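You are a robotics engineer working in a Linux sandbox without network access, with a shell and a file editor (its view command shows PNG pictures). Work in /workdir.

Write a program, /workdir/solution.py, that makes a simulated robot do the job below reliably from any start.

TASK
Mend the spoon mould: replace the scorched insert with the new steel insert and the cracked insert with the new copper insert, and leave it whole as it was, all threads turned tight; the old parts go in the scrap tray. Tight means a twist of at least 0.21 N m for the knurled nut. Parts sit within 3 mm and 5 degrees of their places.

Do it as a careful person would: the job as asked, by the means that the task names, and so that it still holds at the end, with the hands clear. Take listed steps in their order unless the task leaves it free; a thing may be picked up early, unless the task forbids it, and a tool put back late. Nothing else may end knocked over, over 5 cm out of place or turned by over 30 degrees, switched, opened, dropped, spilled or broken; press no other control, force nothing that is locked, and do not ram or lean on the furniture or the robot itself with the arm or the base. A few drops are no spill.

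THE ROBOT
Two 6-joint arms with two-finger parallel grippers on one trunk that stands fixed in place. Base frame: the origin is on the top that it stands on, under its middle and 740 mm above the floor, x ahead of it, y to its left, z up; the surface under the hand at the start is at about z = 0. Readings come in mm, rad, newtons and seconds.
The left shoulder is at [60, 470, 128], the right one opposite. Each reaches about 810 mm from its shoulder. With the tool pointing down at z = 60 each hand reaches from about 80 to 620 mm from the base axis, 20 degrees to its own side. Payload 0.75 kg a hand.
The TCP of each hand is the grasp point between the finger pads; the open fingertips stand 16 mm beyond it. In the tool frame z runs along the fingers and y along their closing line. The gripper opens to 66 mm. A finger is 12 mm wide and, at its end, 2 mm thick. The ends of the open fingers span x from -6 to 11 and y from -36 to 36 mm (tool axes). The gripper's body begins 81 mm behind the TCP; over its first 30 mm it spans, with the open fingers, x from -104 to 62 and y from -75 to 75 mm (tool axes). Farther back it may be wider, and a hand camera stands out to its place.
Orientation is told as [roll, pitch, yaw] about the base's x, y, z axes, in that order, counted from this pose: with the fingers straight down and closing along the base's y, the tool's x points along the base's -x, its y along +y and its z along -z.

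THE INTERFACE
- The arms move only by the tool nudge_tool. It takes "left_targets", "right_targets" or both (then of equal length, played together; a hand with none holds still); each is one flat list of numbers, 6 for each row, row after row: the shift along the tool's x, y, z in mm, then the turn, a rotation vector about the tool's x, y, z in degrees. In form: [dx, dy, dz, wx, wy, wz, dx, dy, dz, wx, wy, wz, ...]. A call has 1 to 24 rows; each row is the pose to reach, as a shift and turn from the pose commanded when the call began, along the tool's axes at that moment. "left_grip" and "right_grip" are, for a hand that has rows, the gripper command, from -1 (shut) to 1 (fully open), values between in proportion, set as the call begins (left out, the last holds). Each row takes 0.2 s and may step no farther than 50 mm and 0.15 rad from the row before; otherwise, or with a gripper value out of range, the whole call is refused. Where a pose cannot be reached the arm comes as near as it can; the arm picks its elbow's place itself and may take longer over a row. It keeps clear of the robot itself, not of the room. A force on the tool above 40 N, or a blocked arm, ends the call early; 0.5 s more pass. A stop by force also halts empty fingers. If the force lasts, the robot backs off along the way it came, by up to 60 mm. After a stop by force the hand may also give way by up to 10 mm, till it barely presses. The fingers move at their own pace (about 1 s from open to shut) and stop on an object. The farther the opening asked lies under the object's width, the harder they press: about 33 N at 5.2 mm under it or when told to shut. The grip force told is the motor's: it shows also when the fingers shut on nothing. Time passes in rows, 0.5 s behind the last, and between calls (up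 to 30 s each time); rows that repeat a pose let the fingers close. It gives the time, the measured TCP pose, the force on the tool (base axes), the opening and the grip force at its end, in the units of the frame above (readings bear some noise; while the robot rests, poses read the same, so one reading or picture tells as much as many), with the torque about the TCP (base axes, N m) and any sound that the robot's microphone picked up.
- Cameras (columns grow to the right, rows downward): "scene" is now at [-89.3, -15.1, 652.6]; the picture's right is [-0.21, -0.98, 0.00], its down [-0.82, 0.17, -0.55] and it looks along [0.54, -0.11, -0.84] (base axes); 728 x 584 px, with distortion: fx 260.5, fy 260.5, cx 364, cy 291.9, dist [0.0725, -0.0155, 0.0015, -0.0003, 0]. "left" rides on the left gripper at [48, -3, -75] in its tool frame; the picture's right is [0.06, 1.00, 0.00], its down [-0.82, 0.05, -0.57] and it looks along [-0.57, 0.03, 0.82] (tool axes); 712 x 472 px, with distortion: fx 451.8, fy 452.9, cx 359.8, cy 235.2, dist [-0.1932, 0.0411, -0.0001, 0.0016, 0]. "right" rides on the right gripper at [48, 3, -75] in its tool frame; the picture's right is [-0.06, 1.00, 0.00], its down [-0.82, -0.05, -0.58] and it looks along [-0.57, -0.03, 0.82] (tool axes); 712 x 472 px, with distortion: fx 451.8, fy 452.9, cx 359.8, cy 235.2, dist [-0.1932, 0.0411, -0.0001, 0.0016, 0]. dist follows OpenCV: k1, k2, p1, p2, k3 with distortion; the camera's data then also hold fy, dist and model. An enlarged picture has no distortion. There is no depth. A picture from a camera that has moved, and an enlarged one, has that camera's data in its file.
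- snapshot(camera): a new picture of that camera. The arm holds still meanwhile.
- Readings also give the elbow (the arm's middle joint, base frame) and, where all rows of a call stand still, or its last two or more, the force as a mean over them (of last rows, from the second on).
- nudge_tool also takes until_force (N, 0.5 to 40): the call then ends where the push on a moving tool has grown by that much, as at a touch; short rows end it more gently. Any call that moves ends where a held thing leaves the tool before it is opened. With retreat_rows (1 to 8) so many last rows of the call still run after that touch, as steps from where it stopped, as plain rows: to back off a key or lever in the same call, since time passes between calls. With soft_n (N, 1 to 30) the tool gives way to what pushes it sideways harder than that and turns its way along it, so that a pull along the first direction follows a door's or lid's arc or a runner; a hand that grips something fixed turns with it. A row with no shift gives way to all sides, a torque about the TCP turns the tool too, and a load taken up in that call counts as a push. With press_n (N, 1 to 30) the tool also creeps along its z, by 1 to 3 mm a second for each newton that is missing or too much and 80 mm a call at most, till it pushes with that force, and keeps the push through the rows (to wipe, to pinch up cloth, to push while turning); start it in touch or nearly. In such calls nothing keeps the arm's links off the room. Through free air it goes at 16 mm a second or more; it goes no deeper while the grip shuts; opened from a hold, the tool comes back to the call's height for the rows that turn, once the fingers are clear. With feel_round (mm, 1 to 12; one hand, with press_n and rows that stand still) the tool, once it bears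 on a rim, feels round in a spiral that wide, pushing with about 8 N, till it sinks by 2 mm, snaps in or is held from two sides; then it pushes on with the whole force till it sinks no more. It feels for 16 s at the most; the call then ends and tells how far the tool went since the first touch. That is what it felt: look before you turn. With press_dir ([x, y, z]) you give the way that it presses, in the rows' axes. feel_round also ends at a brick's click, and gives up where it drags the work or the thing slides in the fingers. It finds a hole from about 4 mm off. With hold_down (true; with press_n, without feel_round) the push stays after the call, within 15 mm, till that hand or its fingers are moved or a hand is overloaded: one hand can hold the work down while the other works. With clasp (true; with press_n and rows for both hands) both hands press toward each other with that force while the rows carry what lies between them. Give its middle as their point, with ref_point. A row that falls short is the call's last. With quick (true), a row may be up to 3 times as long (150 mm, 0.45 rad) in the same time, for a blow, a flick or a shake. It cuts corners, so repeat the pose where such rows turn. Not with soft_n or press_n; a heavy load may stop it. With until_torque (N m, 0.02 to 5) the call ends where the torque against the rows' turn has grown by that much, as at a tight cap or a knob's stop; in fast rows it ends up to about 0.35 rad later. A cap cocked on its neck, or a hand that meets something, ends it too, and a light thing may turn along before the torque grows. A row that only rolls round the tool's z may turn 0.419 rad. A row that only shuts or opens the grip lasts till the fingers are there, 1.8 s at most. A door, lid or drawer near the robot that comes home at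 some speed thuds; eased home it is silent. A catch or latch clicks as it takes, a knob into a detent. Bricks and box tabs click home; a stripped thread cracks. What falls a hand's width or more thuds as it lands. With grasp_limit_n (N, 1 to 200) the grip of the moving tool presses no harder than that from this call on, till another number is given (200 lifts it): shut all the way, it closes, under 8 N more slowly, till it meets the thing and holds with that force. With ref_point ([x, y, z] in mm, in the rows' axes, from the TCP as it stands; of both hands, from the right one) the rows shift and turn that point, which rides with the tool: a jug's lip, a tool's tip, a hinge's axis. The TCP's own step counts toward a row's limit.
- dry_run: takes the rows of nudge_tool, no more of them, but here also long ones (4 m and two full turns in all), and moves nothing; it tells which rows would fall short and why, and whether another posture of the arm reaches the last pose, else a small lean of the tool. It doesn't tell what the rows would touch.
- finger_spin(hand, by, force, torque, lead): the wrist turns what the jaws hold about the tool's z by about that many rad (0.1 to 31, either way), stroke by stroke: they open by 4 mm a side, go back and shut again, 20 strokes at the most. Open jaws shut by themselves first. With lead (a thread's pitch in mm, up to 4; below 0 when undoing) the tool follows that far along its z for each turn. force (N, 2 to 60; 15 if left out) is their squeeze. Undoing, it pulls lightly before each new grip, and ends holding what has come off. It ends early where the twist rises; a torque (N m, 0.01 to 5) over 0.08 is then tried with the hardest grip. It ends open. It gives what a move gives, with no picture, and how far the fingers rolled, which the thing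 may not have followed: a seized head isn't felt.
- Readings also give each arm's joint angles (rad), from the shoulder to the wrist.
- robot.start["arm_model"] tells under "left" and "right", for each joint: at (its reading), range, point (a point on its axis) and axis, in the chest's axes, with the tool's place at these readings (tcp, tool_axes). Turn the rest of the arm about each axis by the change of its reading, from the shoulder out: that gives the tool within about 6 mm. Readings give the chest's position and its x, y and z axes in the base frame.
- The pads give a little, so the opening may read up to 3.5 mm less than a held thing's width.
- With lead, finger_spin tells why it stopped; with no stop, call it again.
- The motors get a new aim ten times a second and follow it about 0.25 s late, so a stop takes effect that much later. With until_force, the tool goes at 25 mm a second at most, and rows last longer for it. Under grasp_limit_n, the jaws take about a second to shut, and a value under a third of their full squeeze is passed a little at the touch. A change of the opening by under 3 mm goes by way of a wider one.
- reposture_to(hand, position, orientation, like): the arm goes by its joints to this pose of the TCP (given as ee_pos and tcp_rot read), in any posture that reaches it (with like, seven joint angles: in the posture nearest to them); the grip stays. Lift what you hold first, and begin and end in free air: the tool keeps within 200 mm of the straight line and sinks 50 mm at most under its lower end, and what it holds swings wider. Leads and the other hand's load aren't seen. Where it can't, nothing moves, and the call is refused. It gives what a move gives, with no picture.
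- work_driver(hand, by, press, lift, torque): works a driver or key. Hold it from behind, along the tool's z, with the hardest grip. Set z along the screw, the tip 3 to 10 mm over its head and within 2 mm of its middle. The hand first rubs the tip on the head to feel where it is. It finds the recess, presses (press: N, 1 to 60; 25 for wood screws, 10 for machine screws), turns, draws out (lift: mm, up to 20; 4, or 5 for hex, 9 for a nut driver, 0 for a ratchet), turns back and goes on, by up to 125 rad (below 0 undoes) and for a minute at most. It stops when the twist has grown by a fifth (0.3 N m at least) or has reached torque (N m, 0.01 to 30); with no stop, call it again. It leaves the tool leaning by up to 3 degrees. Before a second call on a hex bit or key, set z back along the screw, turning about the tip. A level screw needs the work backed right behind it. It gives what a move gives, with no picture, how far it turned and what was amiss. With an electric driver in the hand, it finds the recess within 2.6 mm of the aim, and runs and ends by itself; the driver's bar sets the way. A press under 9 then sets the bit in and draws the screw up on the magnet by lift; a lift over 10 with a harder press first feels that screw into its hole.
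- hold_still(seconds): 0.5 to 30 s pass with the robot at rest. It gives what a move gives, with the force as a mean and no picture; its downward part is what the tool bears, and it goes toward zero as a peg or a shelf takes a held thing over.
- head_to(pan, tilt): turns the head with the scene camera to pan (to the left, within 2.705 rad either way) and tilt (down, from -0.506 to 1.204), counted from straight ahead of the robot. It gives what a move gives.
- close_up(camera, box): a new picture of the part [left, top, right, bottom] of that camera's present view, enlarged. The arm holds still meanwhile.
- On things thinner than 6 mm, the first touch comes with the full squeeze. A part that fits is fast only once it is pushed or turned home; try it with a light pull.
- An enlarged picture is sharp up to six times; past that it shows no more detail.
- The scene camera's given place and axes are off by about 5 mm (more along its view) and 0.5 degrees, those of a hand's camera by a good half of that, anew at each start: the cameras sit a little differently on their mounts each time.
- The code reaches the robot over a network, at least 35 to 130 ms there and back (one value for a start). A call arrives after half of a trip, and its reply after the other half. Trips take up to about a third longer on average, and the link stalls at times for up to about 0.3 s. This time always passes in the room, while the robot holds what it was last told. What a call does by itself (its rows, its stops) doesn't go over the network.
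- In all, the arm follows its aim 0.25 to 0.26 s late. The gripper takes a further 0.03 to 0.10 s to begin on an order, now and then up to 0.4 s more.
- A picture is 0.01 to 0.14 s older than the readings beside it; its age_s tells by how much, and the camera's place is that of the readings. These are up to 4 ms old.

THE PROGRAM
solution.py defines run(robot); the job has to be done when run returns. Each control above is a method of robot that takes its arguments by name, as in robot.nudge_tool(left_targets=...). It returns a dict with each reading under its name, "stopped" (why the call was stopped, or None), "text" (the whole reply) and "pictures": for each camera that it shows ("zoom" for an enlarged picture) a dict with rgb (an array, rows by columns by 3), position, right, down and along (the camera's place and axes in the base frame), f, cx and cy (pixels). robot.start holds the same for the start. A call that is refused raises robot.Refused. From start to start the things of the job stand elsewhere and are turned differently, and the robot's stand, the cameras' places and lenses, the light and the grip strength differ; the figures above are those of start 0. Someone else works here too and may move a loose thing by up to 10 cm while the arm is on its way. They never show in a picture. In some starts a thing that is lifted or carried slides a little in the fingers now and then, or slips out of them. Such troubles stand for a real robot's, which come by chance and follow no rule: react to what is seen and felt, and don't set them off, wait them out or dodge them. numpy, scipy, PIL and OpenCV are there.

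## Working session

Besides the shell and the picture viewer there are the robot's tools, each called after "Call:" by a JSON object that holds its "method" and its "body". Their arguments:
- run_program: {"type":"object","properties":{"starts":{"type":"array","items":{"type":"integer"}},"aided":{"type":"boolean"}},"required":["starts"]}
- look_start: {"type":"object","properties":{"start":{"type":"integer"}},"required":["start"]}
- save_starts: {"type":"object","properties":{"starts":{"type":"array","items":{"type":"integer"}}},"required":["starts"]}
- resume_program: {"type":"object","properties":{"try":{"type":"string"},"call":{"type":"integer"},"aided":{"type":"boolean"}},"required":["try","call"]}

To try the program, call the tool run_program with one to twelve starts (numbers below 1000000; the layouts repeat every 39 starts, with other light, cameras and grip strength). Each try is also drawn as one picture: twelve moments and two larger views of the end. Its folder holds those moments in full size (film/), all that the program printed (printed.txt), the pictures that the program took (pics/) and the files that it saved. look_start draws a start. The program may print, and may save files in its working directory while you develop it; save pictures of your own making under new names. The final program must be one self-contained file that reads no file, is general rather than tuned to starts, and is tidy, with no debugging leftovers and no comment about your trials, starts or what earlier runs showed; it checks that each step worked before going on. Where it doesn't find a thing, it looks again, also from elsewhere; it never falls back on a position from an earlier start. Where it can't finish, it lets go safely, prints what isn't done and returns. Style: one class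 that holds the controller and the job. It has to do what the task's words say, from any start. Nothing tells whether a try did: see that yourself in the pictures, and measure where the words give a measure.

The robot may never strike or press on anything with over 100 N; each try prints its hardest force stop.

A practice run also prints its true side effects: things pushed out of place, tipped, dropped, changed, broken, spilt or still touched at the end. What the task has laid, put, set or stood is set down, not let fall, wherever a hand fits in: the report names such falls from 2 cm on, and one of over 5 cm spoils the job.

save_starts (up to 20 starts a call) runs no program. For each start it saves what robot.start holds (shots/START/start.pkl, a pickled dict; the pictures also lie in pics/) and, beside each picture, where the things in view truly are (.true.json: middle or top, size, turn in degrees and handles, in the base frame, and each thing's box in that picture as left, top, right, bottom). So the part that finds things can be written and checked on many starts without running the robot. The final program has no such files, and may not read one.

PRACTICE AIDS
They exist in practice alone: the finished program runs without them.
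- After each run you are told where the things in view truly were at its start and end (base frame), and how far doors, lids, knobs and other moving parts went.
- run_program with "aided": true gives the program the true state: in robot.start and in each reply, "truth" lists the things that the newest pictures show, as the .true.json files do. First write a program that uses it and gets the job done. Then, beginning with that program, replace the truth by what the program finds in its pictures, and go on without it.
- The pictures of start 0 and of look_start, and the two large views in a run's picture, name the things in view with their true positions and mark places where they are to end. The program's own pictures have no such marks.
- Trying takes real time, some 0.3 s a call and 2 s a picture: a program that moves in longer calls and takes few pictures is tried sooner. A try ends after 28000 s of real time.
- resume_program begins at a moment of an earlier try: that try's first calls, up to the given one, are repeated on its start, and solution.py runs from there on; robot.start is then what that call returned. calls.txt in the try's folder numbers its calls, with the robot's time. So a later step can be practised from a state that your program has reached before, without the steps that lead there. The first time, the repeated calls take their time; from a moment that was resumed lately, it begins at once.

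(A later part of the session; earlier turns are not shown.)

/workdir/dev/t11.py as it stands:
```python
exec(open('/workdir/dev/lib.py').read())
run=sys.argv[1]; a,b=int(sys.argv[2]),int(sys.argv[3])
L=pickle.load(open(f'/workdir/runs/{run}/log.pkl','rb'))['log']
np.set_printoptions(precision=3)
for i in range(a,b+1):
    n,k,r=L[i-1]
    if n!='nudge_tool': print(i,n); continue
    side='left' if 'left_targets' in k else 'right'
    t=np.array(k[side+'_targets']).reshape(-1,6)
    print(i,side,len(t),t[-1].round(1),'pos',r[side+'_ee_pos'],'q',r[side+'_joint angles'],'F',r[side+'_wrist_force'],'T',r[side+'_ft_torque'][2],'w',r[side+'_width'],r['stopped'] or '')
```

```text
truly, at the end (base frame, mm): mould bolster middle [318.0, -105.0, 45.0], turned -82.0 degrees; copper insert middle [325.0, -147.0, 39.0], turned -82.0 degrees; retainer frame middle [318.0, -105.0, 43.0], turned -81.0 degrees; sprue plate middle [318.0, -104.0, 63.0], turned -82.0 degrees; knurled nut middle [303.0, -4.0, 75.0], turned -148.0 degrees; knurled nut middle [333.0, -206.0, 75.0], turned 132.0 degrees; scorched insert middle [316.0, -319.0, 21.0], turned 16.0 degrees; cracked insert middle [334.0, -380.0, 21.0], turned -164.0 degrees; mould scrap top [324.0, -348.0, 10.0], turned 16.0 degrees; scrap tray middle [324.0, -348.0, 21.0], turned 16.0 degrees; red spoon case middle [367.0, 350.0, 10.0], turned 178.0 degrees; yellow spoon case middle [488.0, 310.0, 10.0], turned -174.0 degrees; mould leaflet middle [544.0, -249.0, 133.0], turned -90.0 degrees; blue t-shirt middle [331.0, -700.0, 22.0], its own corners (two of the hem, then the upper outer ends) [[491.0, -810.0, 40.0], [221.0, -801.0, 34.0], [174.0, -678.0, 20.0], [469.0, -654.0, 36.0]], the middle of its top edge [297.0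, -576.0, 44.0], 23% lying open; laundry basket middle [335.0, -700.0, 25.0], turned -90.0 degrees; service board middle [307.0, -157.0, 3.0], turned -91.0 degrees
solution.py:326: RuntimeWarning: Mean of empty slice.
  return colour_mask(view, colour)[pixel_index(view, moved(place, grid))].mean()
  ret = ret.dtype.type(ret / rcount)
While taking off the retainer frame: dropped on purpose.
While taking off the retainer frame: dropped on purpose.
While scrapping the scorched insert: dropped on purpose.
While fitting the steel insert: dropped on purpose.
The mould is mended.
calls 1015 clock 1420.8 real 2421

start 44: the program ran to its end; ended at 1330 s after 929 calls; force stops 9, the hardest at 40 N; side effects: none; picture: runs/029_start44/film.png
truly, at the start (base frame, mm): mould bolster middle [300.0, -137.0, 45.0], turned -85.0 degrees; steel insert middle [266.0, 207.0, 16.0], turned -116.0 degrees; copper insert middle [387.0, 72.0, 17.0], turned -168.0 degrees; retainer frame middle [300.0, -137.0, 43.0], turned -85.0 degrees; sprue plate middle [300.0, -137.0, 63.0], turned -85.0 degrees; knurled nut middle [292.0, -35.0, 75.0], turned -85.0 degrees; knurled nut middle [309.0, -238.0, 75.0], turned -85.0 degrees; mould scrap top [294.0, -356.0, 10.0], turned -89.0 degrees; scrap tray middle [294.0, -356.0, 21.0], turned -89.0 degrees; red spoon case middle [367.0, 350.0, 10.0], turned 178.0 degrees; yellow spoon case middle [488.0, 310.0, 10.0], turned -174.0 degrees; green spoon case middle [627.0, 410.0, 10.0], turned 172.0 degrees; service board middle [290.0, -121.0, 3.0], turned -89.0 degrees; blue t-shirt middle [331.0, -700.0, 22.0], its own corners (two of the hem, then the upper outer ends) [[491.0, -810.0, 40.0], [221.0, -801.0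, 34.0], [174.0, -678.0, 20.0], [469.0, -654.0, 36.0]], the middle of its top edge [297.0, -576.0, 44.0], 23% lying open; laundry basket middle [335.0, -700.0, 25.0], turned -90.0 degrees; mould leaflet middle [549.0, -41.0, 133.0], turned -93.0 degrees
truly, at the end (base frame, mm): mould bolster middle [300.0, -137.0, 45.0], turned -85.0 degrees; steel insert middle [297.0, -94.0, 39.0], turned -85.0 degrees; copper insert middle [303.0, -180.0, 39.0], turned -86.0 degrees; retainer frame middle [299.0, -136.0, 43.0], turned -85.0 degrees; sprue plate middle [84.0, -214.0, 13.0], turned 61.0 degrees; knurled nut middle [241.0, 24.0, 15.0], turned 170.0 degrees; knurled nut middle [148.0, -296.0, 9.0], turned -76.0 degrees; scorched insert middle [260.0, -356.0, 21.0], turned -90.0 degrees; cracked insert middle [322.0, -355.0, 21.0], turned -90.0 degrees; mould scrap top [292.0, -353.0, 10.0], turned -90.0 degrees; scrap tray middle [292.0, -353.0, 21.0], turned -90.0 degrees; red spoon case middle [367.0, 350.0, 10.0], turned 178.0 degrees; yellow spoon case middle [488.0, 310.0, 10.0], turned -174.0 degrees; blue t-shirt middle [331.0, -700.0, 22.0], its own corners (two of the hem, then the upper outer ends) [[491.0, -810.0, 40.0], [221.0, -801.0, 34.0], [174.0, -678.0, 20.0], [469.0, -654.0, 36.0]], the middle of its top edge [297.0, -576.0, 44.0], 23% lying open; laundry basket middle [335.0, -700.0, 25.0], turned -90.0 degrees; service board middle [290.0, -121.0, 3.0], turned -89.0 degrees
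the sprue plate: dropped on purpose.
While taking off the sprue plate: the left arm was stopped in row 1 (left hand): the held thing left the tool; the commanded pose is now the measured one.
While scrapping the scorched insert: dropped on purpose.
While scrapping the scorched insert: dropped on purpose.
While fitting the copper insert: the copper insert is not where it was.
While fitting the sprue plate: the right arm was stopped in row 7 (right hand): the force on the tool passed its limit at 40 N (the readings are from after the stop); the commanded pose is now the measured one.
While fitting the sprue plate: the right arm was stopped in row 1 (right hand): the force on the tool passed its limit at 40 N (the readings are from after the stop); the commanded pose is now the measured one.
While fitting the sprue plate: the right arm was stopped in row 1 (right hand): the force on the tool passed its limit at 40 N (the readings are from after the stop); the commanded pose is now the measured one.
While fitting the sprue plate: the right arm was stopped in row 1 (right hand): the force on the tool passed its limit at 40 N (the readings are from after the stop); the commanded pose is now the measured one.
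While fitting the sprue plate: the right arm was stopped in row 3 (right hand): the force on the tool passed its limit at 40 N (the readings are from after the stop); the commanded pose is now the measured one.
While fitting the sprue plate: the right arm was stopped in row 6 (right hand): the force on the tool passed its limit at 40 N (the readings are from after the stop); the commanded pose is now the measured one.
While letting go: the right arm was stopped in row 5 (right hand): the force on the tool passed its limit at 40 N (the readings are from after the stop); the commanded pose is now the measured one.
While letting go: the right arm was stopped in row 5 (right hand): the force on the tool passed its limit at 40 N (the readings are from after the stop); the commanded pose is now the measured one.
While letting go: the right arm was stopped in row 6 (right hand): the force on the tool passed its limit at 40 N (the readings are from after the stop); the commanded pose is now the measured one.
Not done: fitting the sprue plate, fitting the left nut, fitting the right nut, running the left nut down, running the right nut down, turning the right nut snug, tightening the left nut, tightening the right nut, the last check
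calls 929 clock 1330.2 real 2176

start 46: the program ran to its end; ended at 1697 s after 1242 calls; force stops 0; side effects: none; picture: runs/029_start46/film.png
truly, at the start (base frame, mm): mould bolster middle [254.0, -105.0, 45.0], turned -98.0 degrees; steel insert middle [385.0, 19.0, 17.0], turned -18.0 degrees; copper insert middle [368.0, -64.0, 17.0], turned 93.0 degrees; retainer frame middle [254.0, -105.0, 43.0], turned -98.0 degrees; sprue plate middle [254.0, -105.0, 63.0], turned -98.0 degrees; knurled nut middle [268.0, -3.0, 75.0], turned -98.0 degrees; knurled nut middle [241.0, -206.0, 75.0], turned -98.0 degrees; mould scrap top [261.0, -362.0, 10.0], turned -97.0 degrees; red spoon case middle [367.0, 400.0, 10.0], turned 178.0 degrees; yellow spoon case middle [488.0, 360.0, 10.0], turned -174.0 degrees; scrap tray middle [261.0, -362.0, 21.0], turned -97.0 degrees; blue t-shirt middle [331.0, -651.0, 22.0], its own corners (two of the hem, then the upper outer ends) [[490.0, -760.0, 40.0], [221.0, -751.0, 34.0], [174.0, -628.0, 20.0], [469.0, -605.0, 36.0]], the middle of its top edge [296.0, -526.0, 44.0], 23% lying open; laundry basket middle [335.0, -650.0, 25.0], turned -90.0 degrees; green spoon case middle [627.0, 460.0, 10.0], turned 172.0 degrees; service board middle [288.0, -129.0, 3.0], turned -97.0 degrees
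truly, at the end (base frame, mm): mould bolster middle [255.0, -103.0, 45.0], turned -98.0 degrees; steel insert middle [261.0, -61.0, 39.0], turned -98.0 degrees; copper insert middle [250.0, -146.0, 39.0], turned -98.0 degrees; retainer frame middle [256.0, -103.0, 43.0], turned -98.0 degrees; sprue plate middle [256.0, -103.0, 63.0], turned -98.0 degrees; knurled nut middle [269.0, -2.0, 75.0], turned 66.0 degrees; knurled nut middle [241.0, -204.0, 75.0], turned -105.0 degrees; scorched insert middle [227.0, -359.0, 21.0], turned -97.0 degrees; cracked insert middle [289.0, -364.0, 21.0], turned -96.0 degrees; mould scrap top [262.0, -361.0, 10.0], turned -97.0 degrees; red spoon case middle [367.0, 400.0, 10.0], turned 178.0 degrees; scrap tray middle [262.0, -361.0, 21.0], turned -97.0 degrees; yellow spoon case middle [488.0, 360.0, 10.0], turned -174.0 degrees; blue t-shirt middle [331.0, -651.0, 22.0], its own corners (two of the hem, then the upper outer ends) [[490.0, -760.0, 40.0], [221.0, -751.0, 34.0], [174.0, -628.0, 20.0], [469.0, -605.0, 36.0]], the middle of its top edge [296.0, -526.0, 44.0], 23% lying open; laundry basket middle [335.0, -650.0, 25.0], turned -90.0 degrees; service board middle [289.0, -128.0, 3.0], turned -97.0 degrees
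solution.py:326: RuntimeWarning: Mean of empty slice.
  return colour_mask(view, colour)[pixel_index(view, moved(place, grid))].mean()
  ret = ret.dtype.type(ret / rcount)
While scrapping the cracked insert: dropped on purpose.
While scrapping the cracked insert: dropped on purpose.
While scrapping the cracked insert: the left hand has met something.
While fitting the copper insert: dropped on purpose.
While fitting the retainer frame: the retainer frame is not where it was.
While tightening the left nut: the left nut is not tight.
The mould is mended.
calls 1242 clock 1695.3 real 2862

start 48: the program ran to its end; ended at 1717 s after 1354 calls; force stops 1, the hardest at 45 N; side effects: none; picture: runs/029_start48/film.png
truly, at the start (base frame, mm): mould bolster middle [292.0, -84.0, 45.0], turned -100.0 degrees; steel insert middle [197.0, 169.0, 15.0], turned -120.0 degrees; copper insert middle [400.0, 169.0, 17.0], turned 154.0 degrees; retainer frame middle [292.0, -84.0, 43.0], turned -100.0 degrees; sprue plate middle [292.0, -84.0, 63.0], turned -100.0 degrees; knurled nut middle [310.0, 17.0, 75.0], turned -100.0 degrees; knurled nut middle [274.0, -184.0, 75.0], turned -100.0 degrees; mould scrap top [293.0, -373.0, 10.0], turned -91.0 degrees; service board middle [299.0, -138.0, 3.0], turned -91.0 degrees; scrap tray middle [293.0, -373.0, 21.0], turned -91.0 degrees; mould leaflet middle [534.0, -176.0, 133.0], turned -86.0 degrees; red spoon case middle [367.0, 350.0, 10.0], turned 178.0 degrees; yellow spoon case middle [488.0, 310.0, 10.0], turned -174.0 degrees
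truly, at the end (base frame, mm): mould bolster middle [293.0, -83.0, 45.0], turned -100.0 degrees; retainer frame middle [293.0, -83.0, 43.0], turned -100.0 degrees; sprue plate middle [294.0, -83.0, 63.0], turned -100.0 degrees; knurled nut middle [311.0, 17.0, 75.0], turned 27.0 degrees; knurled nut middle [275.0, -184.0, 75.0], turned -134.0 degrees; scorched insert middle [259.0, -373.0, 21.0], turned -91.0 degrees; cracked insert middle [325.0, -375.0, 21.0], turned -91.0 degrees; mould scrap top [294.0, -373.0, 10.0], turned -92.0 degrees; scrap tray middle [294.0, -373.0, 21.0], turned -92.0 degrees; red spoon case middle [367.0, 350.0, 10.0], turned 178.0 degrees; yellow spoon case middle [488.0, 310.0, 10.0], turned -174.0 degrees; blue t-shirt middle [331.0, -701.0, 22.0], its own corners (two of the hem, then the upper outer ends) [[490.0, -810.0, 40.0], [221.0, -801.0, 34.0], [174.0, -678.0, 20.0], [469.0, -655.0, 36.0]], the middle of its top edge [296.0, -576.0, 44.0], 23% lying open; laundry basket middle [335.0, -700.0, 25.0], turned -90.0 degrees; mould leaflet middle [534.0, -176.0, 133.0], turned -86.0 degrees; service board middle [299.0, -138.0, 3.0], turned -92.0 degrees; green spoon case middle [627.0, 410.0, 10.0], turned 172.0 degrees
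solution.py:326: RuntimeWarning: Mean of empty slice.
  return colour_mask(view, colour)[pixel_index(view, moved(place, grid))].mean()
  ret = ret.dtype.type(ret / rcount)
While taking off the right nut: dropped on purpose.
While taking off the sprue plate: dropped on purpose.
While scrapping the scorched insert: dropped on purpose.
While fitting the steel insert: dropped on purpose.
While fitting the right nut: the right arm was stopped in row 1 (right hand): the force on the tool passed its limit at 45 N (the readings are from after the stop); the commanded pose is now the measured one.
The mould is mended.
calls 1354 clock 1715.4 real 2936

start 49: the program ran to its end; ended at 1242 s after 958 calls; force stops 0; side effects: none; picture: runs/029_start49/film.png
truly, at the start (base frame, mm): mould bolster middle [315.0, -163.0, 45.0], turned -96.0 degrees; steel insert middle [211.0, -89.0, 17.0], turned 110.0 degrees; copper insert middle [317.0, 37.0, 17.0], turned 143.0 degrees; retainer frame middle [315.0, -163.0, 43.0], turned -96.0 degrees; sprue plate middle [315.0, -163.0, 63.0], turned -96.0 degrees; knurled nut middle [325.0, -62.0, 75.0], turned -96.0 degrees; knurled nut middle [306.0, -265.0, 75.0], turned -96.0 degrees; mould scrap top [279.0, -408.0, 10.0], turned -95.0 degrees; scrap tray middle [279.0, -408.0, 21.0], turned -95.0 degrees; red spoon case middle [367.0, 350.0, 10.0], turned 178.0 degrees; blue t-shirt middle [331.0, -700.0, 22.0], its own corners (two of the hem, then the upper outer ends) [[491.0, -810.0, 40.0], [221.0, -801.0, 34.0], [174.0, -678.0, 20.0], [469.0, -654.0, 36.0]], the middle of its top edge [297.0, -576.0, 44.0], 23% lying open; yellow spoon case middle [488.0, 310.0, 10.0], turned -174.0 degrees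; laundry basket middle [335.0, -700.0, 25.0], turned -90.0 degrees; service board middle [301.0, -174.0, 3.0], turned -95.0 degrees
truly, at the end (base frame, mm): mould bolster middle [315.0, -163.0, 45.0], turned -95.0 degrees; steel insert middle [320.0, -120.0, 39.0], turned -95.0 degrees; copper insert middle [311.0, -206.0, 39.0], turned -96.0 degrees; retainer frame middle [198.0, -14.0, 23.0], turned 43.0 degrees; sprue plate middle [122.0, -158.0, 13.0], turned -90.0 degrees; knurled nut middle [175.0, 0.0, 9.0], turned -67.0 degrees; knurled nut middle [232.0, -188.0, 15.0], turned -164.0 degrees; scorched insert middle [246.0, -405.0, 21.0], turned -96.0 degrees; cracked insert middle [309.0, -411.0, 21.0], turned -95.0 degrees; mould scrap top [279.0, -407.0, 10.0], turned -95.0 degrees; scrap tray middle [279.0, -407.0, 21.0], turned -95.0 degrees; red spoon case middle [367.0, 350.0, 10.0], turned 178.0 degrees; yellow spoon case middle [488.0, 310.0, 10.0], turned -174.0 degrees; blue t-shirt middle [331.0, -700.0, 22.0], its own corners (two of the hem, then the upper outer ends) [[491.0, -810.0, 40.0], [221.0, -801.0, 34.0], [174.0, -678.0, 20.0], [469.0, -654.0, 36.0]], the middle of its top edge [297.0, -576.0, 44.0], 23% lying open; laundry basket middle [335.0, -700.0, 25.0], turned -90.0 degrees; service board middle [301.0, -174.0, 3.0], turned -95.0 degrees
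solution.py:326: RuntimeWarning: Mean of empty slice.
  return colour_mask(view, colour)[pixel_index(view, moved(place, grid))].mean()
  ret = ret.dtype.type(ret / rcount)
While fitting the steel insert: dropped on purpose.
While fitting the retainer frame: the retainer frame can't be set upright.
While fitting the retainer frame: dropped on purpose.
While fitting the retainer frame: dropped on purpose.
While fitting the retainer frame: the retainer frame is not where it was.
While fitting the retainer frame: the retainer frame met something where it was to lie.
While fitting the retainer frame: the retainer frame met something where it was to lie.
While letting go: the retainer frame met something where it was to lie.
While letting go: dropped on purpose.
Not done: fitting the retainer frame, fitting the sprue plate, fitting the left nut, fitting the right nut, running the left nut down, running the right nut down, turning the right nut snug, tightening the left nut, tightening the right nut, the last check
calls 958 clock 1221.0 real 2261

start 52: the program ran to its end; ended at 1201 s after 941 calls; force stops 0; side effects: none; picture: runs/029_start52/film.png
truly, at the start (base frame, mm): mould bolster middle [296.0, -105.0, 45.0], turned -96.0 degrees; steel insert middle [217.0, 154.0, 17.0], turned 104.0 degrees; copper insert middle [396.0, 104.0, 17.0], turned 58.0 degrees; retainer frame middle [296.0, -105.0, 43.0], turned -96.0 degrees; sprue plate middle [296.0, -105.0, 63.0], turned -96.0 degrees; knurled nut middle [306.0, -3.0, 75.0], turned -96.0 degrees; knurled nut middle [285.0, -206.0, 75.0], turned -96.0 degrees; mould scrap top [304.0, -354.0, 10.0], turned -91.0 degrees; scrap tray middle [304.0, -354.0, 21.0], turned -91.0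 degrees; red spoon case middle [367.0, 350.0, 10.0], turned 178.0 degrees; service board middle [309.0, -119.0, 3.0], turned -91.0 degrees; mould leaflet middle [555.0, -109.0, 133.0], turned -88.0 degrees; yellow spoon case middle [488.0, 310.0, 10.0], turned -174.0 degrees; green spoon case middle [627.0, 410.0, 10.0], turned 172.0 degrees
truly, at the end (base frame, mm): mould bolster middle [296.0, -104.0, 45.0], turned -96.0 degrees; copper insert middle [291.0, -147.0, 39.0], turned -96.0 degrees; retainer frame middle [297.0, -104.0, 43.0], turned -96.0 degrees; sprue plate middle [296.0, -104.0, 63.0], turned -96.0 degrees; knurled nut middle [307.0, -3.0, 75.0], turned -142.0 degrees; knurled nut middle [285.0, -205.0, 75.0], turned 43.0 degrees; scorched insert middle [270.0, -351.0, 21.0], turned -91.0 degrees; cracked insert middle [336.0, -353.0, 21.0], turned -90.0 degrees; mould scrap top [305.0, -353.0, 10.0], turned -91.0 degrees; scrap tray middle [305.0, -353.0, 21.0], turned -91.0 degrees; red spoon case middle [367.0, 350.0, 10.0], turned 178.0 degrees; yellow spoon case middle [488.0, 310.0, 10.0], turned -174.0 degrees; blue t-shirt middle [331.0, -700.0, 22.0], its own corners (two of the hem, then the upper outer ends) [[491.0, -810.0, 40.0], [221.0, -801.0, 34.0], [174.0, -678.0, 20.0], [469.0, -654.0, 36.0]], the middle of its top edge [297.0, -576.0, 44.0], 23% lying open; laundry basket middle [335.0, -700.0, 25.0], turned -90.0 degrees; service board middle [309.0, -119.0, 3.0], turned -91.0 degrees; green spoon case middle [627.0, 410.0, 10.0], turned 172.0 degrees
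solution.py:326: RuntimeWarning: Mean of empty slice.
  return colour_mask(view, colour)[pixel_index(view, moved(place, grid))].mean()
  ret = ret.dtype.type(ret / rcount)
The mould is mended.
calls 941 clock 1199.8 real 2102

start 54: the program ran to its end; ended at 1564 s after 1219 calls; force stops 0; side effects: none; picture: runs/029_start54/film.png
truly, at the start (base frame, mm): mould bolster middle [324.0, -131.0, 45.0], turned -96.0 degrees; steel insert middle [298.0, 160.0, 16.0], turned -117.0 degrees; copper insert middle [393.0, 118.0, 17.0], turned -20.0 degrees; retainer frame middle [324.0, -131.0, 43.0], turned -96.0 degrees; sprue plate middle [324.0, -131.0, 63.0], turned -96.0 degrees; knurled nut middle [335.0, -29.0, 75.0], turned -96.0 degrees; knurled nut middle [314.0, -232.0, 75.0], turned -96.0 degrees; mould scrap top [302.0, -398.0, 10.0], turned -91.0 degrees; scrap tray middle [302.0, -398.0, 21.0], turned -91.0 degrees; red spoon case middle [367.0, 350.0, 10.0], turned 178.0 degrees; yellow spoon case middle [488.0, 310.0, 10.0], turned -174.0 degrees; service board middle [307.0, -163.0, 3.0], turned -91.0 degrees; mould leaflet middle [557.0, -199.0, 133.0], turned -89.0 degrees; green spoon case middle [627.0, 410.0, 10.0], turned 172.0 degrees; blue t-shirt middle [331.0, -701.0, 22.0], its own corners (two of the hem, then the upper outer ends) [[490.0, -810.0, 40.0], [221.0, -801.0, 34.0], [174.0, -678.0, 20.0], [469.0, -655.0, 36.0]], the middle of its top edge [296.0, -576.0, 44.0], 23% lying open; laundry basket middle [335.0, -700.0, 25.0], turned -90.0 degrees
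truly, at the end (base frame, mm): mould bolster middle [327.0, -130.0, 45.0], turned -96.0 degrees; copper insert middle [322.0, -173.0, 39.0], turned -96.0 degrees; retainer frame middle [327.0, -130.0, 43.0], turned -96.0 degrees; sprue plate middle [327.0, -129.0, 63.0], turned -96.0 degrees; knurled nut middle [338.0, -28.0, 75.0], turned -94.0 degrees; knurled nut middle [316.0, -231.0, 75.0], turned -127.0 degrees; scorched insert middle [269.0, -396.0, 21.0], turned -92.0 degrees; cracked insert middle [334.0, -398.0, 21.0], turned -92.0 degrees; mould scrap top [303.0, -398.0, 10.0], turned -91.0 degrees; scrap tray middle [303.0, -398.0, 21.0], turned -91.0 degrees; red spoon case middle [367.0, 350.0, 10.0], turned 178.0 degrees; yellow spoon case middle [488.0, 310.0, 10.0], turned -174.0 degrees; blue t-shirt middle [331.0, -701.0, 22.0], its own corners (two of the hem, then the upper outer ends) [[490.0, -810.0, 40.0], [221.0, -801.0, 34.0], [174.0, -678.0, 20.0], [469.0, -655.0, 36.0]], the middle of its top edge [296.0, -576.0, 44.0], 23% lying open; laundry basket middle [335.0, -700.0, 25.0], turned -90.0 degrees; service board middle [309.0, -163.0, 3.0], turned -91.0 degrees; mould leaflet middle [557.0, -199.0, 133.0], turned -89.0 degrees
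solution.py:326: RuntimeWarning: Mean of empty slice.
  return colour_mask(view, colour)[pixel_index(view, moved(place, grid))].mean()
  ret = ret.dtype.type(ret / rcount)
While taking off the sprue plate: dropped on purpose.
While fitting the steel insert: dropped on purpose.
While scrapping the cracked insert: dropped on purpose.
While fitting the copper insert: dropped on purpose.
While fitting the copper insert: the right hand has met something.
While fitting the copper insert: the right hand has met something.
While fitting the copper insert: the right hand has met something.
The mould is mended.
calls 1219 clock 1562.4 real 2701

start 57: the program ran to its end; ended at 456 s after 286 calls; force stops 0; side effects: none; picture: runs/029_start57/film.png
truly, at the start (base frame, mm): mould bolster middle [294.0, -78.0, 45.0], turned -99.0 degrees; steel insert middle [128.0, 65.0, 11.0], turned -153.0 degrees; copper insert middle [329.0, 216.0, 17.0], turned 178.0 degrees; retainer frame middle [294.0, -78.0, 43.0], turned -99.0 degrees; sprue plate middle [294.0, -78.0, 63.0], turned -99.0 degrees; knurled nut middle [309.0, 23.0, 75.0], turned -99.0 degrees; knurled nut middle [278.0, -179.0, 75.0], turned -99.0 degrees; mould scrap top [273.0, -299.0, 10.0], turned -92.0 degrees; service board middle [282.0, -65.0, 3.0], turned -92.0 degrees; blue t-shirt middle [331.0, -651.0, 22.0], its own corners (two of the hem, then the upper outer ends) [[490.0, -760.0, 40.0], [221.0, -751.0, 34.0], [174.0, -628.0, 20.0], [469.0, -605.0, 36.0]], the middle of its top edge [296.0, -526.0, 44.0], 23% lying open; laundry basket middle [335.0, -650.0, 25.0], turned -90.0 degrees; scrap tray middle [273.0, -299.0, 21.0], turned -92.0 degrees; mould leaflet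 middle [555.0, -146.0, 133.0], turned -80.0 degrees; red spoon case middle [367.0, 400.0, 10.0], turned 178.0 degrees
truly, at the end (base frame, mm): mould bolster middle [294.0, -78.0, 45.0], turned -99.0 degrees; steel insert middle [180.0, -57.0, 16.0], turned -92.0 degrees; copper insert middle [329.0, 216.0, 17.0], turned 178.0 degrees; retainer frame middle [294.0, -78.0, 43.0], turned -98.0 degrees; sprue plate middle [224.0, -135.0, 45.0], turned -97.0 degrees; knurled nut middle [228.0, 73.0, 15.0], turned -64.0 degrees; knurled nut middle [150.0, 79.0, 9.0], turned 6.0 degrees; scorched insert middle [300.0, -36.0, 39.0], turned -99.0 degrees; cracked insert middle [287.0, -121.0, 39.0], turned -99.0 degrees; mould scrap top [272.0, -298.0, 10.0], turned -91.0 degrees; red spoon case middle [367.0, 400.0, 10.0], turned 178.0 degrees; scrap tray middle [272.0, -298.0, 21.0], turned -91.0 degrees; blue t-shirt middle [331.0, -651.0, 22.0], its own corners (two of the hem, then the upper outer ends) [[490.0, -760.0, 40.0], [221.0, -751.0, 34.0], [174.0, -628.0, 20.0], [469.0, -605.0, 36.0]], the middle of its top edge [296.0, -526.0, 44.0], 23% lying open; yellow spoon case middle [488.0, 360.0, 10.0], turned -174.0 degrees; laundry basket middle [335.0, -650.0, 25.0], turned -90.0 degrees; green spoon case middle [627.0, 460.0, 10.0], turned 172.0 degrees
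solution.py:326: RuntimeWarning: Mean of empty slice.
  return colour_mask(view, colour)[pixel_index(view, moved(place, grid))].mean()
  ret = ret.dtype.type(ret / rcount)
While making room: the steel insert is not where it was.
While making room: dropped on purpose.
While taking off the sprue plate: dropped on purpose.
While taking off the sprue plate: the fingers can't get at the sprue plate.
While taking off the sprue plate: the fingers can't get at the sprue plate.
While taking off the sprue plate: the fingers can't get at the sprue plate.
While taking off the sprue plate: the fingers can't get at the sprue plate.
While taking off the sprue plate: the fingers can't get at the sprue plate.
Not done: taking off the sprue plate, taking off the retainer frame, telling the inserts apart, scrapping the scorched insert, fitting the steel insert, scrapping the cracked insert, fitting the copper insert, fitting the retainer frame, fitting the sprue plate, fitting the left nut, fitting the right nut, running the left nut down, running the right nut down, turning the right nut snug, tightening the left nut, tightening the right nut, the last check
calls 286 clock 412.6 real 1074

start 58: the program ran to its end; ended at 1529 s after 1154 calls; force stops 0; side effects: none; picture: runs/029_start58/film.png
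truly, at the start (base frame, mm): mould bolster middle [306.0, -72.0, 45.0], turned -98.0 degrees; steel insert middle [128.0, -156.0, 11.0], turned -6.0 degrees; copper insert middle [408.0, 150.0, 17.0], turned -147.0 degrees; retainer frame middle [306.0, -72.0, 43.0], turned -98.0 degrees; sprue plate middle [306.0, -72.0, 63.0], turned -98.0 degrees; knurled nut middle [319.0, 29.0, 75.0], turned -98.0 degrees; knurled nut middle [292.0, -173.0, 75.0], turned -98.0 degrees; mould scrap top [304.0, -348.0, 10.0], turned -91.0 degrees; service board middle [306.0, -113.0, 3.0], turned -91.0 degrees; scrap tray middle [304.0, -348.0, 21.0], turned -91.0 degrees; mould leaflet middle [537.0, -144.0, 133.0], turned -86.0 degrees; red spoon case middle [367.0, 350.0, 10.0], turned 178.0 degrees; yellow spoon case middle [488.0, 310.0, 10.0], turned -174.0 degrees
truly, at the end (base frame, mm): mould bolster middle [306.0, -71.0, 45.0], turned -98.0 degrees; retainer frame middle [306.0, -72.0, 43.0], turned -98.0 degrees; sprue plate middle [306.0, -72.0, 63.0], turned -98.0 degrees; knurled nut middle [319.0, 30.0, 75.0], turned -9.0 degrees; knurled nut middle [293.0, -172.0, 75.0], turned -119.0 degrees; scorched insert middle [272.0, -350.0, 21.0], turned -90.0 degrees; cracked insert middle [336.0, -351.0, 21.0], turned -90.0 degrees; mould scrap top [304.0, -347.0, 10.0], turned -91.0 degrees; scrap tray middle [304.0, -347.0, 21.0], turned -91.0 degrees; red spoon case middle [367.0, 350.0, 10.0], turned 178.0 degrees; yellow spoon case middle [488.0, 310.0, 10.0], turned -174.0 degrees; blue t-shirt middle [331.0, -701.0, 22.0], its own corners (two of the hem, then the upper outer ends) [[490.0, -810.0, 40.0], [221.0, -801.0, 34.0], [174.0, -678.0, 20.0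], [469.0, -655.0, 36.0]], the middle of its top edge [296.0, -576.0, 44.0], 23% lying open; laundry basket middle [335.0, -700.0, 25.0], turned -90.0 degrees; service board middle [306.0, -113.0, 3.0], turned -91.0 degrees; green spoon case middle [627.0, 410.0, 10.0], turned 172.0 degrees; mould leaflet middle [537.0, -144.0, 133.0], turned -86.0 degrees
solution.py:326: RuntimeWarning: Mean of empty slice.
  return colour_mask(view, colour)[pixel_index(view, moved(place, grid))].mean()
  ret = ret.dtype.type(ret / rcount)
While making room: dropped on purpose.
While taking off the retainer frame: dropped on purpose.
While fitting the copper insert: the copper insert is stuck.
While fitting the copper insert: the right arm was stopped in row 7 (right hand): the held thing left the tool; the commanded pose is now the measured one.
The mould is mended.
calls 1154 clock 1527.0 real 2570
```

```bash
cd /workdir; F='settle\|travel\|recognise\| feel\| roll\| grip \| sight\| lift'; echo ---39; grep -A14 "===== 8" runs/029_start39/log.txt | cut -c1-200 | head -12;  echo ---44; grep -v "$F" runs/029_start44/log.txt | sed -n '/===== 4 /,/===== 5 /p;/===== 12 /,$p' | cut -c1-200 | head -60
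```

```text
---39
 390   576 p85 ===== 8 fitting the steel insert real 1150
 390   576 p85 PRINT While fitting the steel insert: the fingers can't get at the steel insert.
 390   576 p85 RECOVER ["While fitting the steel insert: the fingers can't get at the steel insert."]
 394   586 p85  travel right [ 300. -440.  220.] miss [-1.3 -0.3 -0.4]
 396   586 p87  find_mould ['0.80'] [ 0. -0.  0.] [ 0.  0.  0.]
 397   586 p88   recognise scrap tray 88 0.79 353 [257.5 -49.4   0.5] [  0.3  -0.  171.4]
 398   586 p89   recognise left nut 89 0.83 56 [-176.   -32.5   -0.7] [  -0.5    0.1 -174.9]
 399   586 p90   recognise right nut 90 0.89 66 [123.1 -86.2  -0.8] [  0.4   0.3 -85.2]
 400   586 p91   recognise sprue plate 91 0.86 475 [  16.7 -168.7   -5.8] [ -0.6  -0.2 -10.2]
 401   586 p92   recognise retainer frame 92 0.78 448 [  41.1 -274.4   -5.7] [ -0.9  -0.5 -10. ]
 402   586 p93   recognise scorched insert 93 0.76 189 [252.5 -81.5   4.8] [ 0.  -0.2 -8.7]
 403   586 p94   recognise steel insert 94 0.63 107 [-243.5  187.6    6.9] [  1.3  -0.8 156.9]
---44
 142   257 p27 ===== 4 taking off the sprue plate real 608
 148   262 p32  TAKE sprue plate right proper tilt 0 [-3.   0.  19.5] [ 180.    0.    0.]
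 150   269 p33  observe sprue plate 0.87 [ 0.2 -0.1 45.5] [-0.1 -0.1 -0. ] TRUE [-0.  0. 45.] yaw 0 tilt 0
 152   271 p34  observe sprue plate 0.84 [ 0.3 -0.1 45.6] [-0.1 -0.1 -0. ] TRUE [-0.  0. 45.] yaw 0 tilt 0
 169   287 p34  PUT sprue plate right [ 140. -120.    0.] tilt 0 lean 0
 170   289 p34 DROP sprue plate [ -1.7 -30.3 106.5] [-0.4 -0.2 -0.9] over 3 of 16
 173   292 p34 PRINT While taking off the sprue plate: dropped on purpose.
 173   292 p34 RECOVER ['While taking off the sprue plate: dropped on purpose.']
 178   300 p35 MOVED sprue plate [300.0, -137.0, 63.0] -85.0 -> [201.0, -142.0, 18.0] -80.0 tilt 180
 179   300 p36  find_mould ['0.78'] [ 0.5 -0.2  0. ] [ 0.   0.  -0.2]
 183   300 p40  SEARCH sprue plate True pics 4 cpu 23 [ -3.  -99.4  25. ] [-179.9   -0.3    5.4] t180 TRUE [ -3.6 -99.1   0. ] yaw 5 tilt 180
 188   300 p45  TAKE sprue plate right makeshift 56 lean 10 air 7.5 tilt 180 [-5.5  0.  -3.2] [  0.  10.   0.]
 190   331 p46  observe sprue plate 0.98 [ -2.5 -99.   26. ] [-179.9   -0.3    5.5] TRUE [ -3.6 -99.1   0. ] yaw 5 tilt 180
 192   333 p47  observe sprue plate 0.97 [ -2.7 -98.6  25.8] [-179.9   -0.2    5.6] TRUE [ -3.6 -99.1   0. ] yaw 5 tilt 180
 208   347 p48  PUT sprue plate right [  76.  -146.9  119.7] tilt 86 lean 84
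 226   378 p53  SEARCH sprue plate True pics 4 cpu 18 [-135.7 -145.7   19.4] [-179.1   -0.2  146.4] t179 TRUE [-137.  -143.6   -6. ] yaw -34 tilt 180
 226   378 p53  TAKE sprue plate left makeshift 56 lean 40 air 4.6 tilt 179 [27.   0.  -3.4] [  0. -40.   0.]
 229   406 p54  observe sprue plate 0.97 [-134.5 -149.6   20. ] [-179.8    0.3  145.6] TRUE [-137.  -143.6   -6. ] yaw -34 tilt 180
 231   408 p55  observe sprue plate 0.96 [-133.1 -149.5   19.9] [-179.9    0.2  145.6] TRUE [-137.  -143.6   -6. ] yaw -34 tilt 180
 249   425 p56  PUT sprue plate left [  76.6   85.9  102.8] tilt 59 lean 81
 250   429 p56 DROP sprue plate [-136.1 -108.1  229.3] [ 178.8    0.9  145.1] over 7 of 52
 251   429 p56 SOUND ['heard: thud']
 253   432 p56 PRINT While taking off the sprue plate: dropped on purpose.
 253   432 p56 RECOVER ['While taking off the sprue plate: dropped on purpose.']
 259   441 p58  find_mould ['0.79'] [ 0.1  0.1  0. ] [ 0.  0. -0.]
 263   441 p62  SEARCH sprue plate True pics 4 cpu 20 [-147.3 -119.5   19.3] [-179.1   -0.7  163.7] t179 TRUE [-148.8 -117.5   -6. ] yaw -17 tilt 180
 268   441 p67  TAKE sprue plate left makeshift 56 lean 29 air 4.6 tilt 179 [ 9.  -0.  -0.6] [   0.   30.  180.]
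 270   469 p68  observe sprue plate 0.98 [-145.9 -121.3   20. ] [179.3  -0.1 163.1] TRUE [-148.8 -117.5   -6. ] yaw -17 tilt 180
 272   471 p69  observe sprue plate 0.97 [-145.7 -122.5   19.8] [179.4  -0.2 163.1] TRUE [-148.8 -117.5   -6. ] yaw -17 tilt 180
 291   488 p70  PUT sprue plate left [  76.3   96.3  109.8] tilt 66 lean 84
 308   519 p75  SEARCH sprue plate True pics 4 cpu 22 [-273.1 -203.5   -5. ] [   0.5   -0.3 -157.1] t1 TRUE [-274.5 -199.8   -6. ] yaw 22 tilt 0
 308   519 p75  TAKE sprue plate left makeshift 56 lean 1 air 4.5 tilt 1 [ 18.5   0.   20. ] [180.   0.  -0.]
 310   546 p76  observe sprue plate 0.86 [-269.3 -205.    -3.5] [   0.3    0.2 -157.5] TRUE [-274.5 -199.8   -6. ] yaw 22 tilt 0
 312   548 p77  observe sprue plate 0.84 [-269.5 -205.1   -4. ] [   0.4    0.2 -157.5] TRUE [-274.5 -199.8   -6. ] yaw 22 tilt 0
 321   557 p78  PUT sprue plate left [  80.   120.     0.4] tilt 0 lean 0
 325   564 p79 STOPPED stopped in row 1 (left hand): the held thing left the tool; the commanded pose is now the measured one
 325   565 p79 PRINT While taking off the sprue plate: the left arm was stopped in row 1 (left hand): the held thing left the tool; the commanded pose is now the measured one.
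 325   565 p79 RECOVER ['While taking off the sprue plate: the left arm was stopped in row 1 (left hand): the held thing left the tool; the commanded pose is now the measured one.']
 332   576 p81  find_mould ['0.79'] [ 0.1  0.   0. ] [ 0.   0.  -0.1]
 336   576 p85  SEARCH sprue plate True pics 4 cpu 21 [-275.3 -199.9   -5.4] [   0.    -0.3 -168.1] t0 TRUE [-276.2 -196.7   -6. ] yaw 11 tilt 0
 341   576 p90  TAKE sprue plate left proper tilt 0 [-3.   0.  19.5] [ 180.    0.    0.]
 343   604 p91  observe sprue plate 0.86 [-271.6 -201.4   -3.5] [   0.4    0.1 -168.5] TRUE [-276.2 -196.7   -6. ] yaw 11 tilt 0
 345   607 p92  observe sprue plate 0.85 [-271.5 -201.4   -4.1] [   0.4    0.1 -168.5] TRUE [-276.2 -196.7   -6. ] yaw 11 tilt 0
 354   616 p92  PUT sprue plate left [ 120.   70.    0.] tilt 0 lean 0
 367   637 p94  observe sprue plate 0.91 [-224.4 -164.    -4.7] [  0.1   0.1 -19.2] TRUE [-227.9 -160.8   -6. ] yaw 160 tilt 0
 367   637 p94 ===== 5 taking off the retainer frame real 1255
 806  1187 p206 ===== 12 fitting the sprue plate real 2007
 809  1193 p208  find_mould ['0.77'] [ 0.3  0.3  0. ] [ 0.   0.  -0.1]
 809  1193 p208  TAKE sprue plate left proper tilt 0 [ 3.  -0.  19.5] [ 180.    0.  180.]
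 812  1200 p209  observe sprue plate 0.85 [-224.6 -165.2   -3.8] [ -0.1  -0.2 -19.2] TRUE [-227.9 -160.8   -6. ] yaw 160 tilt 0
 814  1202 p210  observe sprue plate 0.85 [-224.5 -165.5   -4.1] [ -0.4  -0.2 -19.3] TRUE [-227.9 -160.8   -6. ] yaw 160 tilt 0
 823  1211 p211  PUT sprue plate left [ 140.   80.    0.] tilt 0 lean 0
 835  1226 p213  observe sprue plate 0.87 [-234.6 -145.6   -5.1] [-0.4 -0.  -4. ] TRUE [-237.2 -140.9   -6. ] yaw 176 tilt 0
 835  1226 p213  TAKE sprue plate right proper tilt 0 [-3.   0.  19.5] [ 180.    0.    0.]
 840  1240 p214  observe sprue plate 0.89 [-233.2 -139.8   -5.6] [-1.  -0.9 -3.6] TRUE [-237.2 -140.9   -6. ] yaw 176 tilt 0
 842  1242 p215  observe sprue plate 0.88 [-233.3 -139.5   -5.9] [-1.2 -0.9 -3.7] TRUE [-237.2 -140.9   -6. ] yaw 176 tilt 0
 859  1256 p216 STOPPED stopped in row 7 (right hand): the force on the tool passed its limit at 40 N (the readings are from after the stop); the commanded pose is now the measured one
 859  1259 p216 PRINT While fitting the sprue plate: the right arm was stopped in row 7 (right hand): the force on the tool passed its limit at 40 N (the readings are from after the stop); the command
 859  1259 p216 RECOVER ['While fitting the sprue plate: the right arm was stopped in row 7 (right hand): the force on the tool passed its limit at 40 N (the readings are from after the stop); the com
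 861  1259 p216 STOPPED stopped in row 1 (right hand): the force on the tool passed its limit at 40 N (the readings are from after the stop); the commanded pose is now the measured one
```

```bash
cd /workdir; sed -n '/===== 12 /,$p' runs/029_start44/log.txt | grep -v "recognise\|PRINT\|RECOVER" | sed -n 14,60p | cut -c1-190; python dev/t11.py 029_start44 856 866 | cut -c1-220; ls runs/029_start44/film | head -20
```

```text
 825  1218 p211  travel left [ 139.9   78.2   43.5] miss [ 1.3 -0.5  2.9]
 826  1218 p212  grip ['0.84'] [ 4.8  0.1 -1. ] [   0.     0.1  180. ] w 55.8 at [-234.6 -147.2   16.1] [-0.1  0.1 -4.2] TRUE [-238.3 -141.8   14. ] yaw 176 tilt 0
 831  1223 p212  feel False plan [ -2.9  -5.8  -8.6 -11.5] got [-3.1 -6.6 -7.2 -7.2] F [ 0 -1  8 14]
 835  1226 p213  observe sprue plate 0.87 [-234.6 -145.6   -5.1] [-0.4 -0.  -4. ] TRUE [-237.2 -140.9   -6. ] yaw 176 tilt 0
 835  1226 p213  TAKE sprue plate right proper tilt 0 [-3.   0.  19.5] [ 180.    0.    0.]
 837  1233 p213  travel left [ 300.  440.  220.] miss [ 0.2  0.4  0.8]
 839  1240 p213  travel right [ 140.9   66.8   80.4] miss [ 1.9 -0.2  5.1]
 840  1240 p214  observe sprue plate 0.89 [-233.2 -139.8   -5.6] [-1.  -0.9 -3.6] TRUE [-237.2 -140.9   -6. ] yaw 176 tilt 0
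 842  1242 p215  observe sprue plate 0.88 [-233.3 -139.5   -5.9] [-1.2 -0.9 -3.7] TRUE [-237.2 -140.9   -6. ] yaw 176 tilt 0
 843  1243 p215  settle 1 [-0.3  1.5 -3.2] -> [-1.2 -0.9  1.3] [ 0.4  0.  -0. ] sag [  3.  -19.5  -2.4  -2.6  -2.9   2.7]
 847  1248 p215  settle 3 [ 1.6  0.6  2.5] -> [ 0.6 -0.2  0.4] [-0.1  0.4 -0. ] sag [  1.5 -23.6  -8.5  -2.6   0.1   1.3]
 857  1256 p215  feel True plan [  4.7   9.4  14.1  18.8] got [  2.4   6.5  10.   14.3] F [ -8 -10 -10  -8]
 857  1256 p215  lift True 9 20.51624250437923 [-0.8 -1.5 15.8] sag [  2.2 -48.5  -6.3  -4.3  -6.1   2.4]
 858  1256 p216  grip ['0.87'] [-0.3 -0.2 -0.3] [-0.4  0.2  0.1] w 55.8 at [-232.2 -139.9   10. ] [-0.  -0.8 -3.6] TRUE [-236.3 -141.9   10. ] yaw 176 tilt 1
 859  1256 p216 STOPPED stopped in row 7 (right hand): the force on the tool passed its limit at 40 N (the readings are from after the stop); the commanded pose is now the measured one
 861  1259 p216 STOPPED stopped in row 1 (right hand): the force on the tool passed its limit at 40 N (the readings are from after the stop); the commanded pose is now the measured one
 865  1263 p216 STOPPED stopped in row 1 (right hand): the force on the tool passed its limit at 40 N (the readings are from after the stop); the commanded pose is now the measured one
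 867  1265 p216 STOPPED stopped in row 1 (right hand): the force on the tool passed its limit at 40 N (the readings are from after the stop); the commanded pose is now the measured one
 873  1271 p216  feel True plan [  5.  10.  15.  20.] got [ 0.6  8.2  9.1  9.6] F [-14 -15 -13 -13]
 873  1271 p216  lift True 5 95 [-0.7  0.  12.8] sag [  2.2 -44.7 -12.5   1.4   1.7   5. ]
 875  1272 p216 STOPPED stopped in row 3 (right hand): the force on the tool passed its limit at 40 N (the readings are from after the stop); the commanded pose is now the measured one
 875  1273 p216  find_mould [] [ 0.  0.  0.] [ 0.  0.  0.]
 879  1276 p216  feel True plan [-3.1 -6.2] got [-1.2 -2.9] F [ 0  2]
 879  1276 p216  lift True 3 96.3194252300719 [-0.4  1.4  8.3] sag [  0.2 -32.3  -8.    0.5  -1.5   5.1]
 881  1277 p216 STOPPED stopped in row 6 (right hand): the force on the tool passed its limit at 40 N (the readings are from after the stop); the commanded pose is now the measured one
 881  1279 p216  find_mould [] [ 0.  0.  0.] [ 0.  0.  0.]
 881  1279 p216 ===== 21 letting go real 2109
 886  1283 p216  feel True plan [  4.8   9.6  14.5] got [  6.9  13.   16.4] F [-12 -12 -13]
 886  1283 p216  lift True 4 95 [-0.5  0.8 19.3] sag [ -1.1 -34.9  -2.8   1.6   3.    5.3]
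 886  1283 p216  PUT sprue plate right [ 110. -110.    0.] tilt 0 lean 0
 888  1284 p216 STOPPED stopped in row 5 (right hand): the force on the tool passed its limit at 40 N (the readings are from after the stop); the commanded pose is now the measured one
 893  1290 p216  feel True plan [  4.7   9.3  14. ] got [  3.6  12.   26.9] F [-12 -13 -13]
 893  1290 p216  lift True 4 95 [-0.7  0.9 29.8] sag [ -3.  -39.4  19.6   4.6 -11.1  -5.4]
 895  1291 p216 STOPPED stopped in row 5 (right hand): the force on the tool passed its limit at 40 N (the readings are from after the stop); the commanded pose is now the measured one
 895  1292 p216  find_mould [] [ 0.  0.  0.] [ 0.  0.  0.]
 900  1296 p216  feel True plan [  5.8  11.6  17.4] got [  4.2   8.5  18.2] F [-11 -15  -8]
 900  1296 p216  lift True 4 95 [ 0.2 -1.4 23.5] sag [ -2.1 -33.1  19.3  -0.5  -7.9   6.6]
 902  1297 p216 STOPPED stopped in row 6 (right hand): the force on the tool passed its limit at 40 N (the readings are from after the stop); the commanded pose is now the measured one
 902  1299 p216  find_mould [] [ 0.  0.  0.] [ 0.  0.  0.]
 908  1304 p216  feel True plan [  4.7   9.5  14.2  18.9] got [  4.5   9.5  15.1  19.2] F [-4 -4 -3 -4]
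 908  1304 p216  lift True 5 95 [-0.8 -2.4 21.7] sag [ -3.8 -32.   23.7   3.9 -10.9   6.9]
 910  1310 p216  travel right [ 300. -440.  220.] miss [ 7.2  1.3  9. ]
 912  1310 p218  find_mould ['0.78'] [ 0.3  0.4  0. ] [ 0.   0.  -0.1]
 917  1310 p223  PUT sprue plate right [  90. -220.    0.] tilt 0 lean 0
 918  1317 p223  travel right [  91.2 -217.6   44.2] miss [ 0.   1.1  1.8]
 919  1317 p224  grip ['0.86'] [-0.4 -0.2 -0.3] [-0.4  0.1  0.1] w 55.8 at [  62.9 -218.2   17.1] [  0.3  -0.  -34.9] TRUE [  59.9 -222.1   15. ] yaw 145 tilt 1
 924  1322 p224  feel False plan [ -3.  -6.  -9. -12.] got [-3.3 -6.2 -9.1 -9.2] F [  2   0   6  21]
856 right 1 [-0.1 -0.1 -4.8  0.3 -0.3  0. ] pos [138.6, 89.3, 28.0] q [1.443, 0.867, 0.0, 0.867, -0.033, 1.4, -0.15] F [2.8, 17.9, -10.1] T 0.03 w 55.8 
857 right 1 [-0.2 -0.1 -4.8  0.3 -0.3  0. ] pos [138.1, 89.4, 32.3] q [1.445, 0.86, 0.0, 0.867, -0.038, 1.403, -0.148] F [3.4, 25.5, -8.5] T 0.01 w 55.8 
858 snapshot
859 right 22 [ 225.9 -161.8  -74.9    0.6    2.6   -4.3] pos [138.9, 87.7, 79.6] q [1.442, 0.855, 0.0, 0.719, -0.035, 1.58, -0.152] F [1.3, 5.7, 0.0] T 0.03 w 55.8 stopped in row 7 (right hand): the force on the tool pas
860 right 1 [ -3.6  -1.2 -29.5   0.8  -3.4   0.1] pos [137.5, 88.6, 77.9] q [1.447, 0.853, 0.0, 0.728, -0.038, 1.567, -0.148] F [3.6, 23.4, -7.0] T 0.05 w 55.8 
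861 right 1 [ -0.8  -0.6 -11.6   0.2  -1.2   0. ] pos [137.1, 88.0, 77.4] q [1.447, 0.85, 0.0, 0.735, -0.037, 1.566, -0.148] F [-3.8, -22.5, -8.8] T -0.01 w 55.8 stopped in row 1 (right hand): the force on the tool passe
862 right 1 [ -3.9  -1.2 -29.5   0.7  -3.4   0.1] pos [138.1, 89.5, 78.5] q [1.447, 0.845, 0.0, 0.74, -0.042, 1.552, -0.148] F [4.0, 22.1, -6.8] T 0.0 w 55.8 
863 right 1 [ -0.9  -0.6 -11.6   0.2  -1.2   0. ] pos [137.8, 89.0, 80.6] q [1.447, 0.841, 0.0, 0.74, -0.04, 1.555, -0.148] F [1.1, 10.9, -13.5] T 0.04 w 55.8 
864 right 1 [ 0.1 -1.6 -6.1 -0.1 -0.3 -0. ] pos [137.5, 89.1, 84.7] q [1.447, 0.841, 0.0, 0.728, -0.038, 1.567, -0.148] F [0.9, 7.0, -15.0] T 0.03 w 55.8 
865 right 1 [-0.1 -0.3 -5.1  0.  -0.3  0. ] pos [137.5, 89.7, 85.2] q [1.445, 0.84, 0.0, 0.728, -0.037, 1.566, -0.148] F [0.5, 2.7, -1.1] T -0.02 w 55.8 stopped in row 1 (right hand): the force on the tool passed its lim
866 right 1 [ -3.2  -0.5 -29.3   0.5  -3.    0.2] pos [137.1, 89.2, 85.5] q [1.447, 0.84, 0.0, 0.726, -0.035, 1.569, -0.148] F [-0.3, -4.7, -13.5] T 0.01 w 55.8 
00_0s.png
01_40s.png
02_89s.png
03_131s.png
04_190s.png
05_277s.png
06_460s.png
07_643s.png
08_794s.png
09_932s.png
10_1151s.png
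11_1330s.png
```

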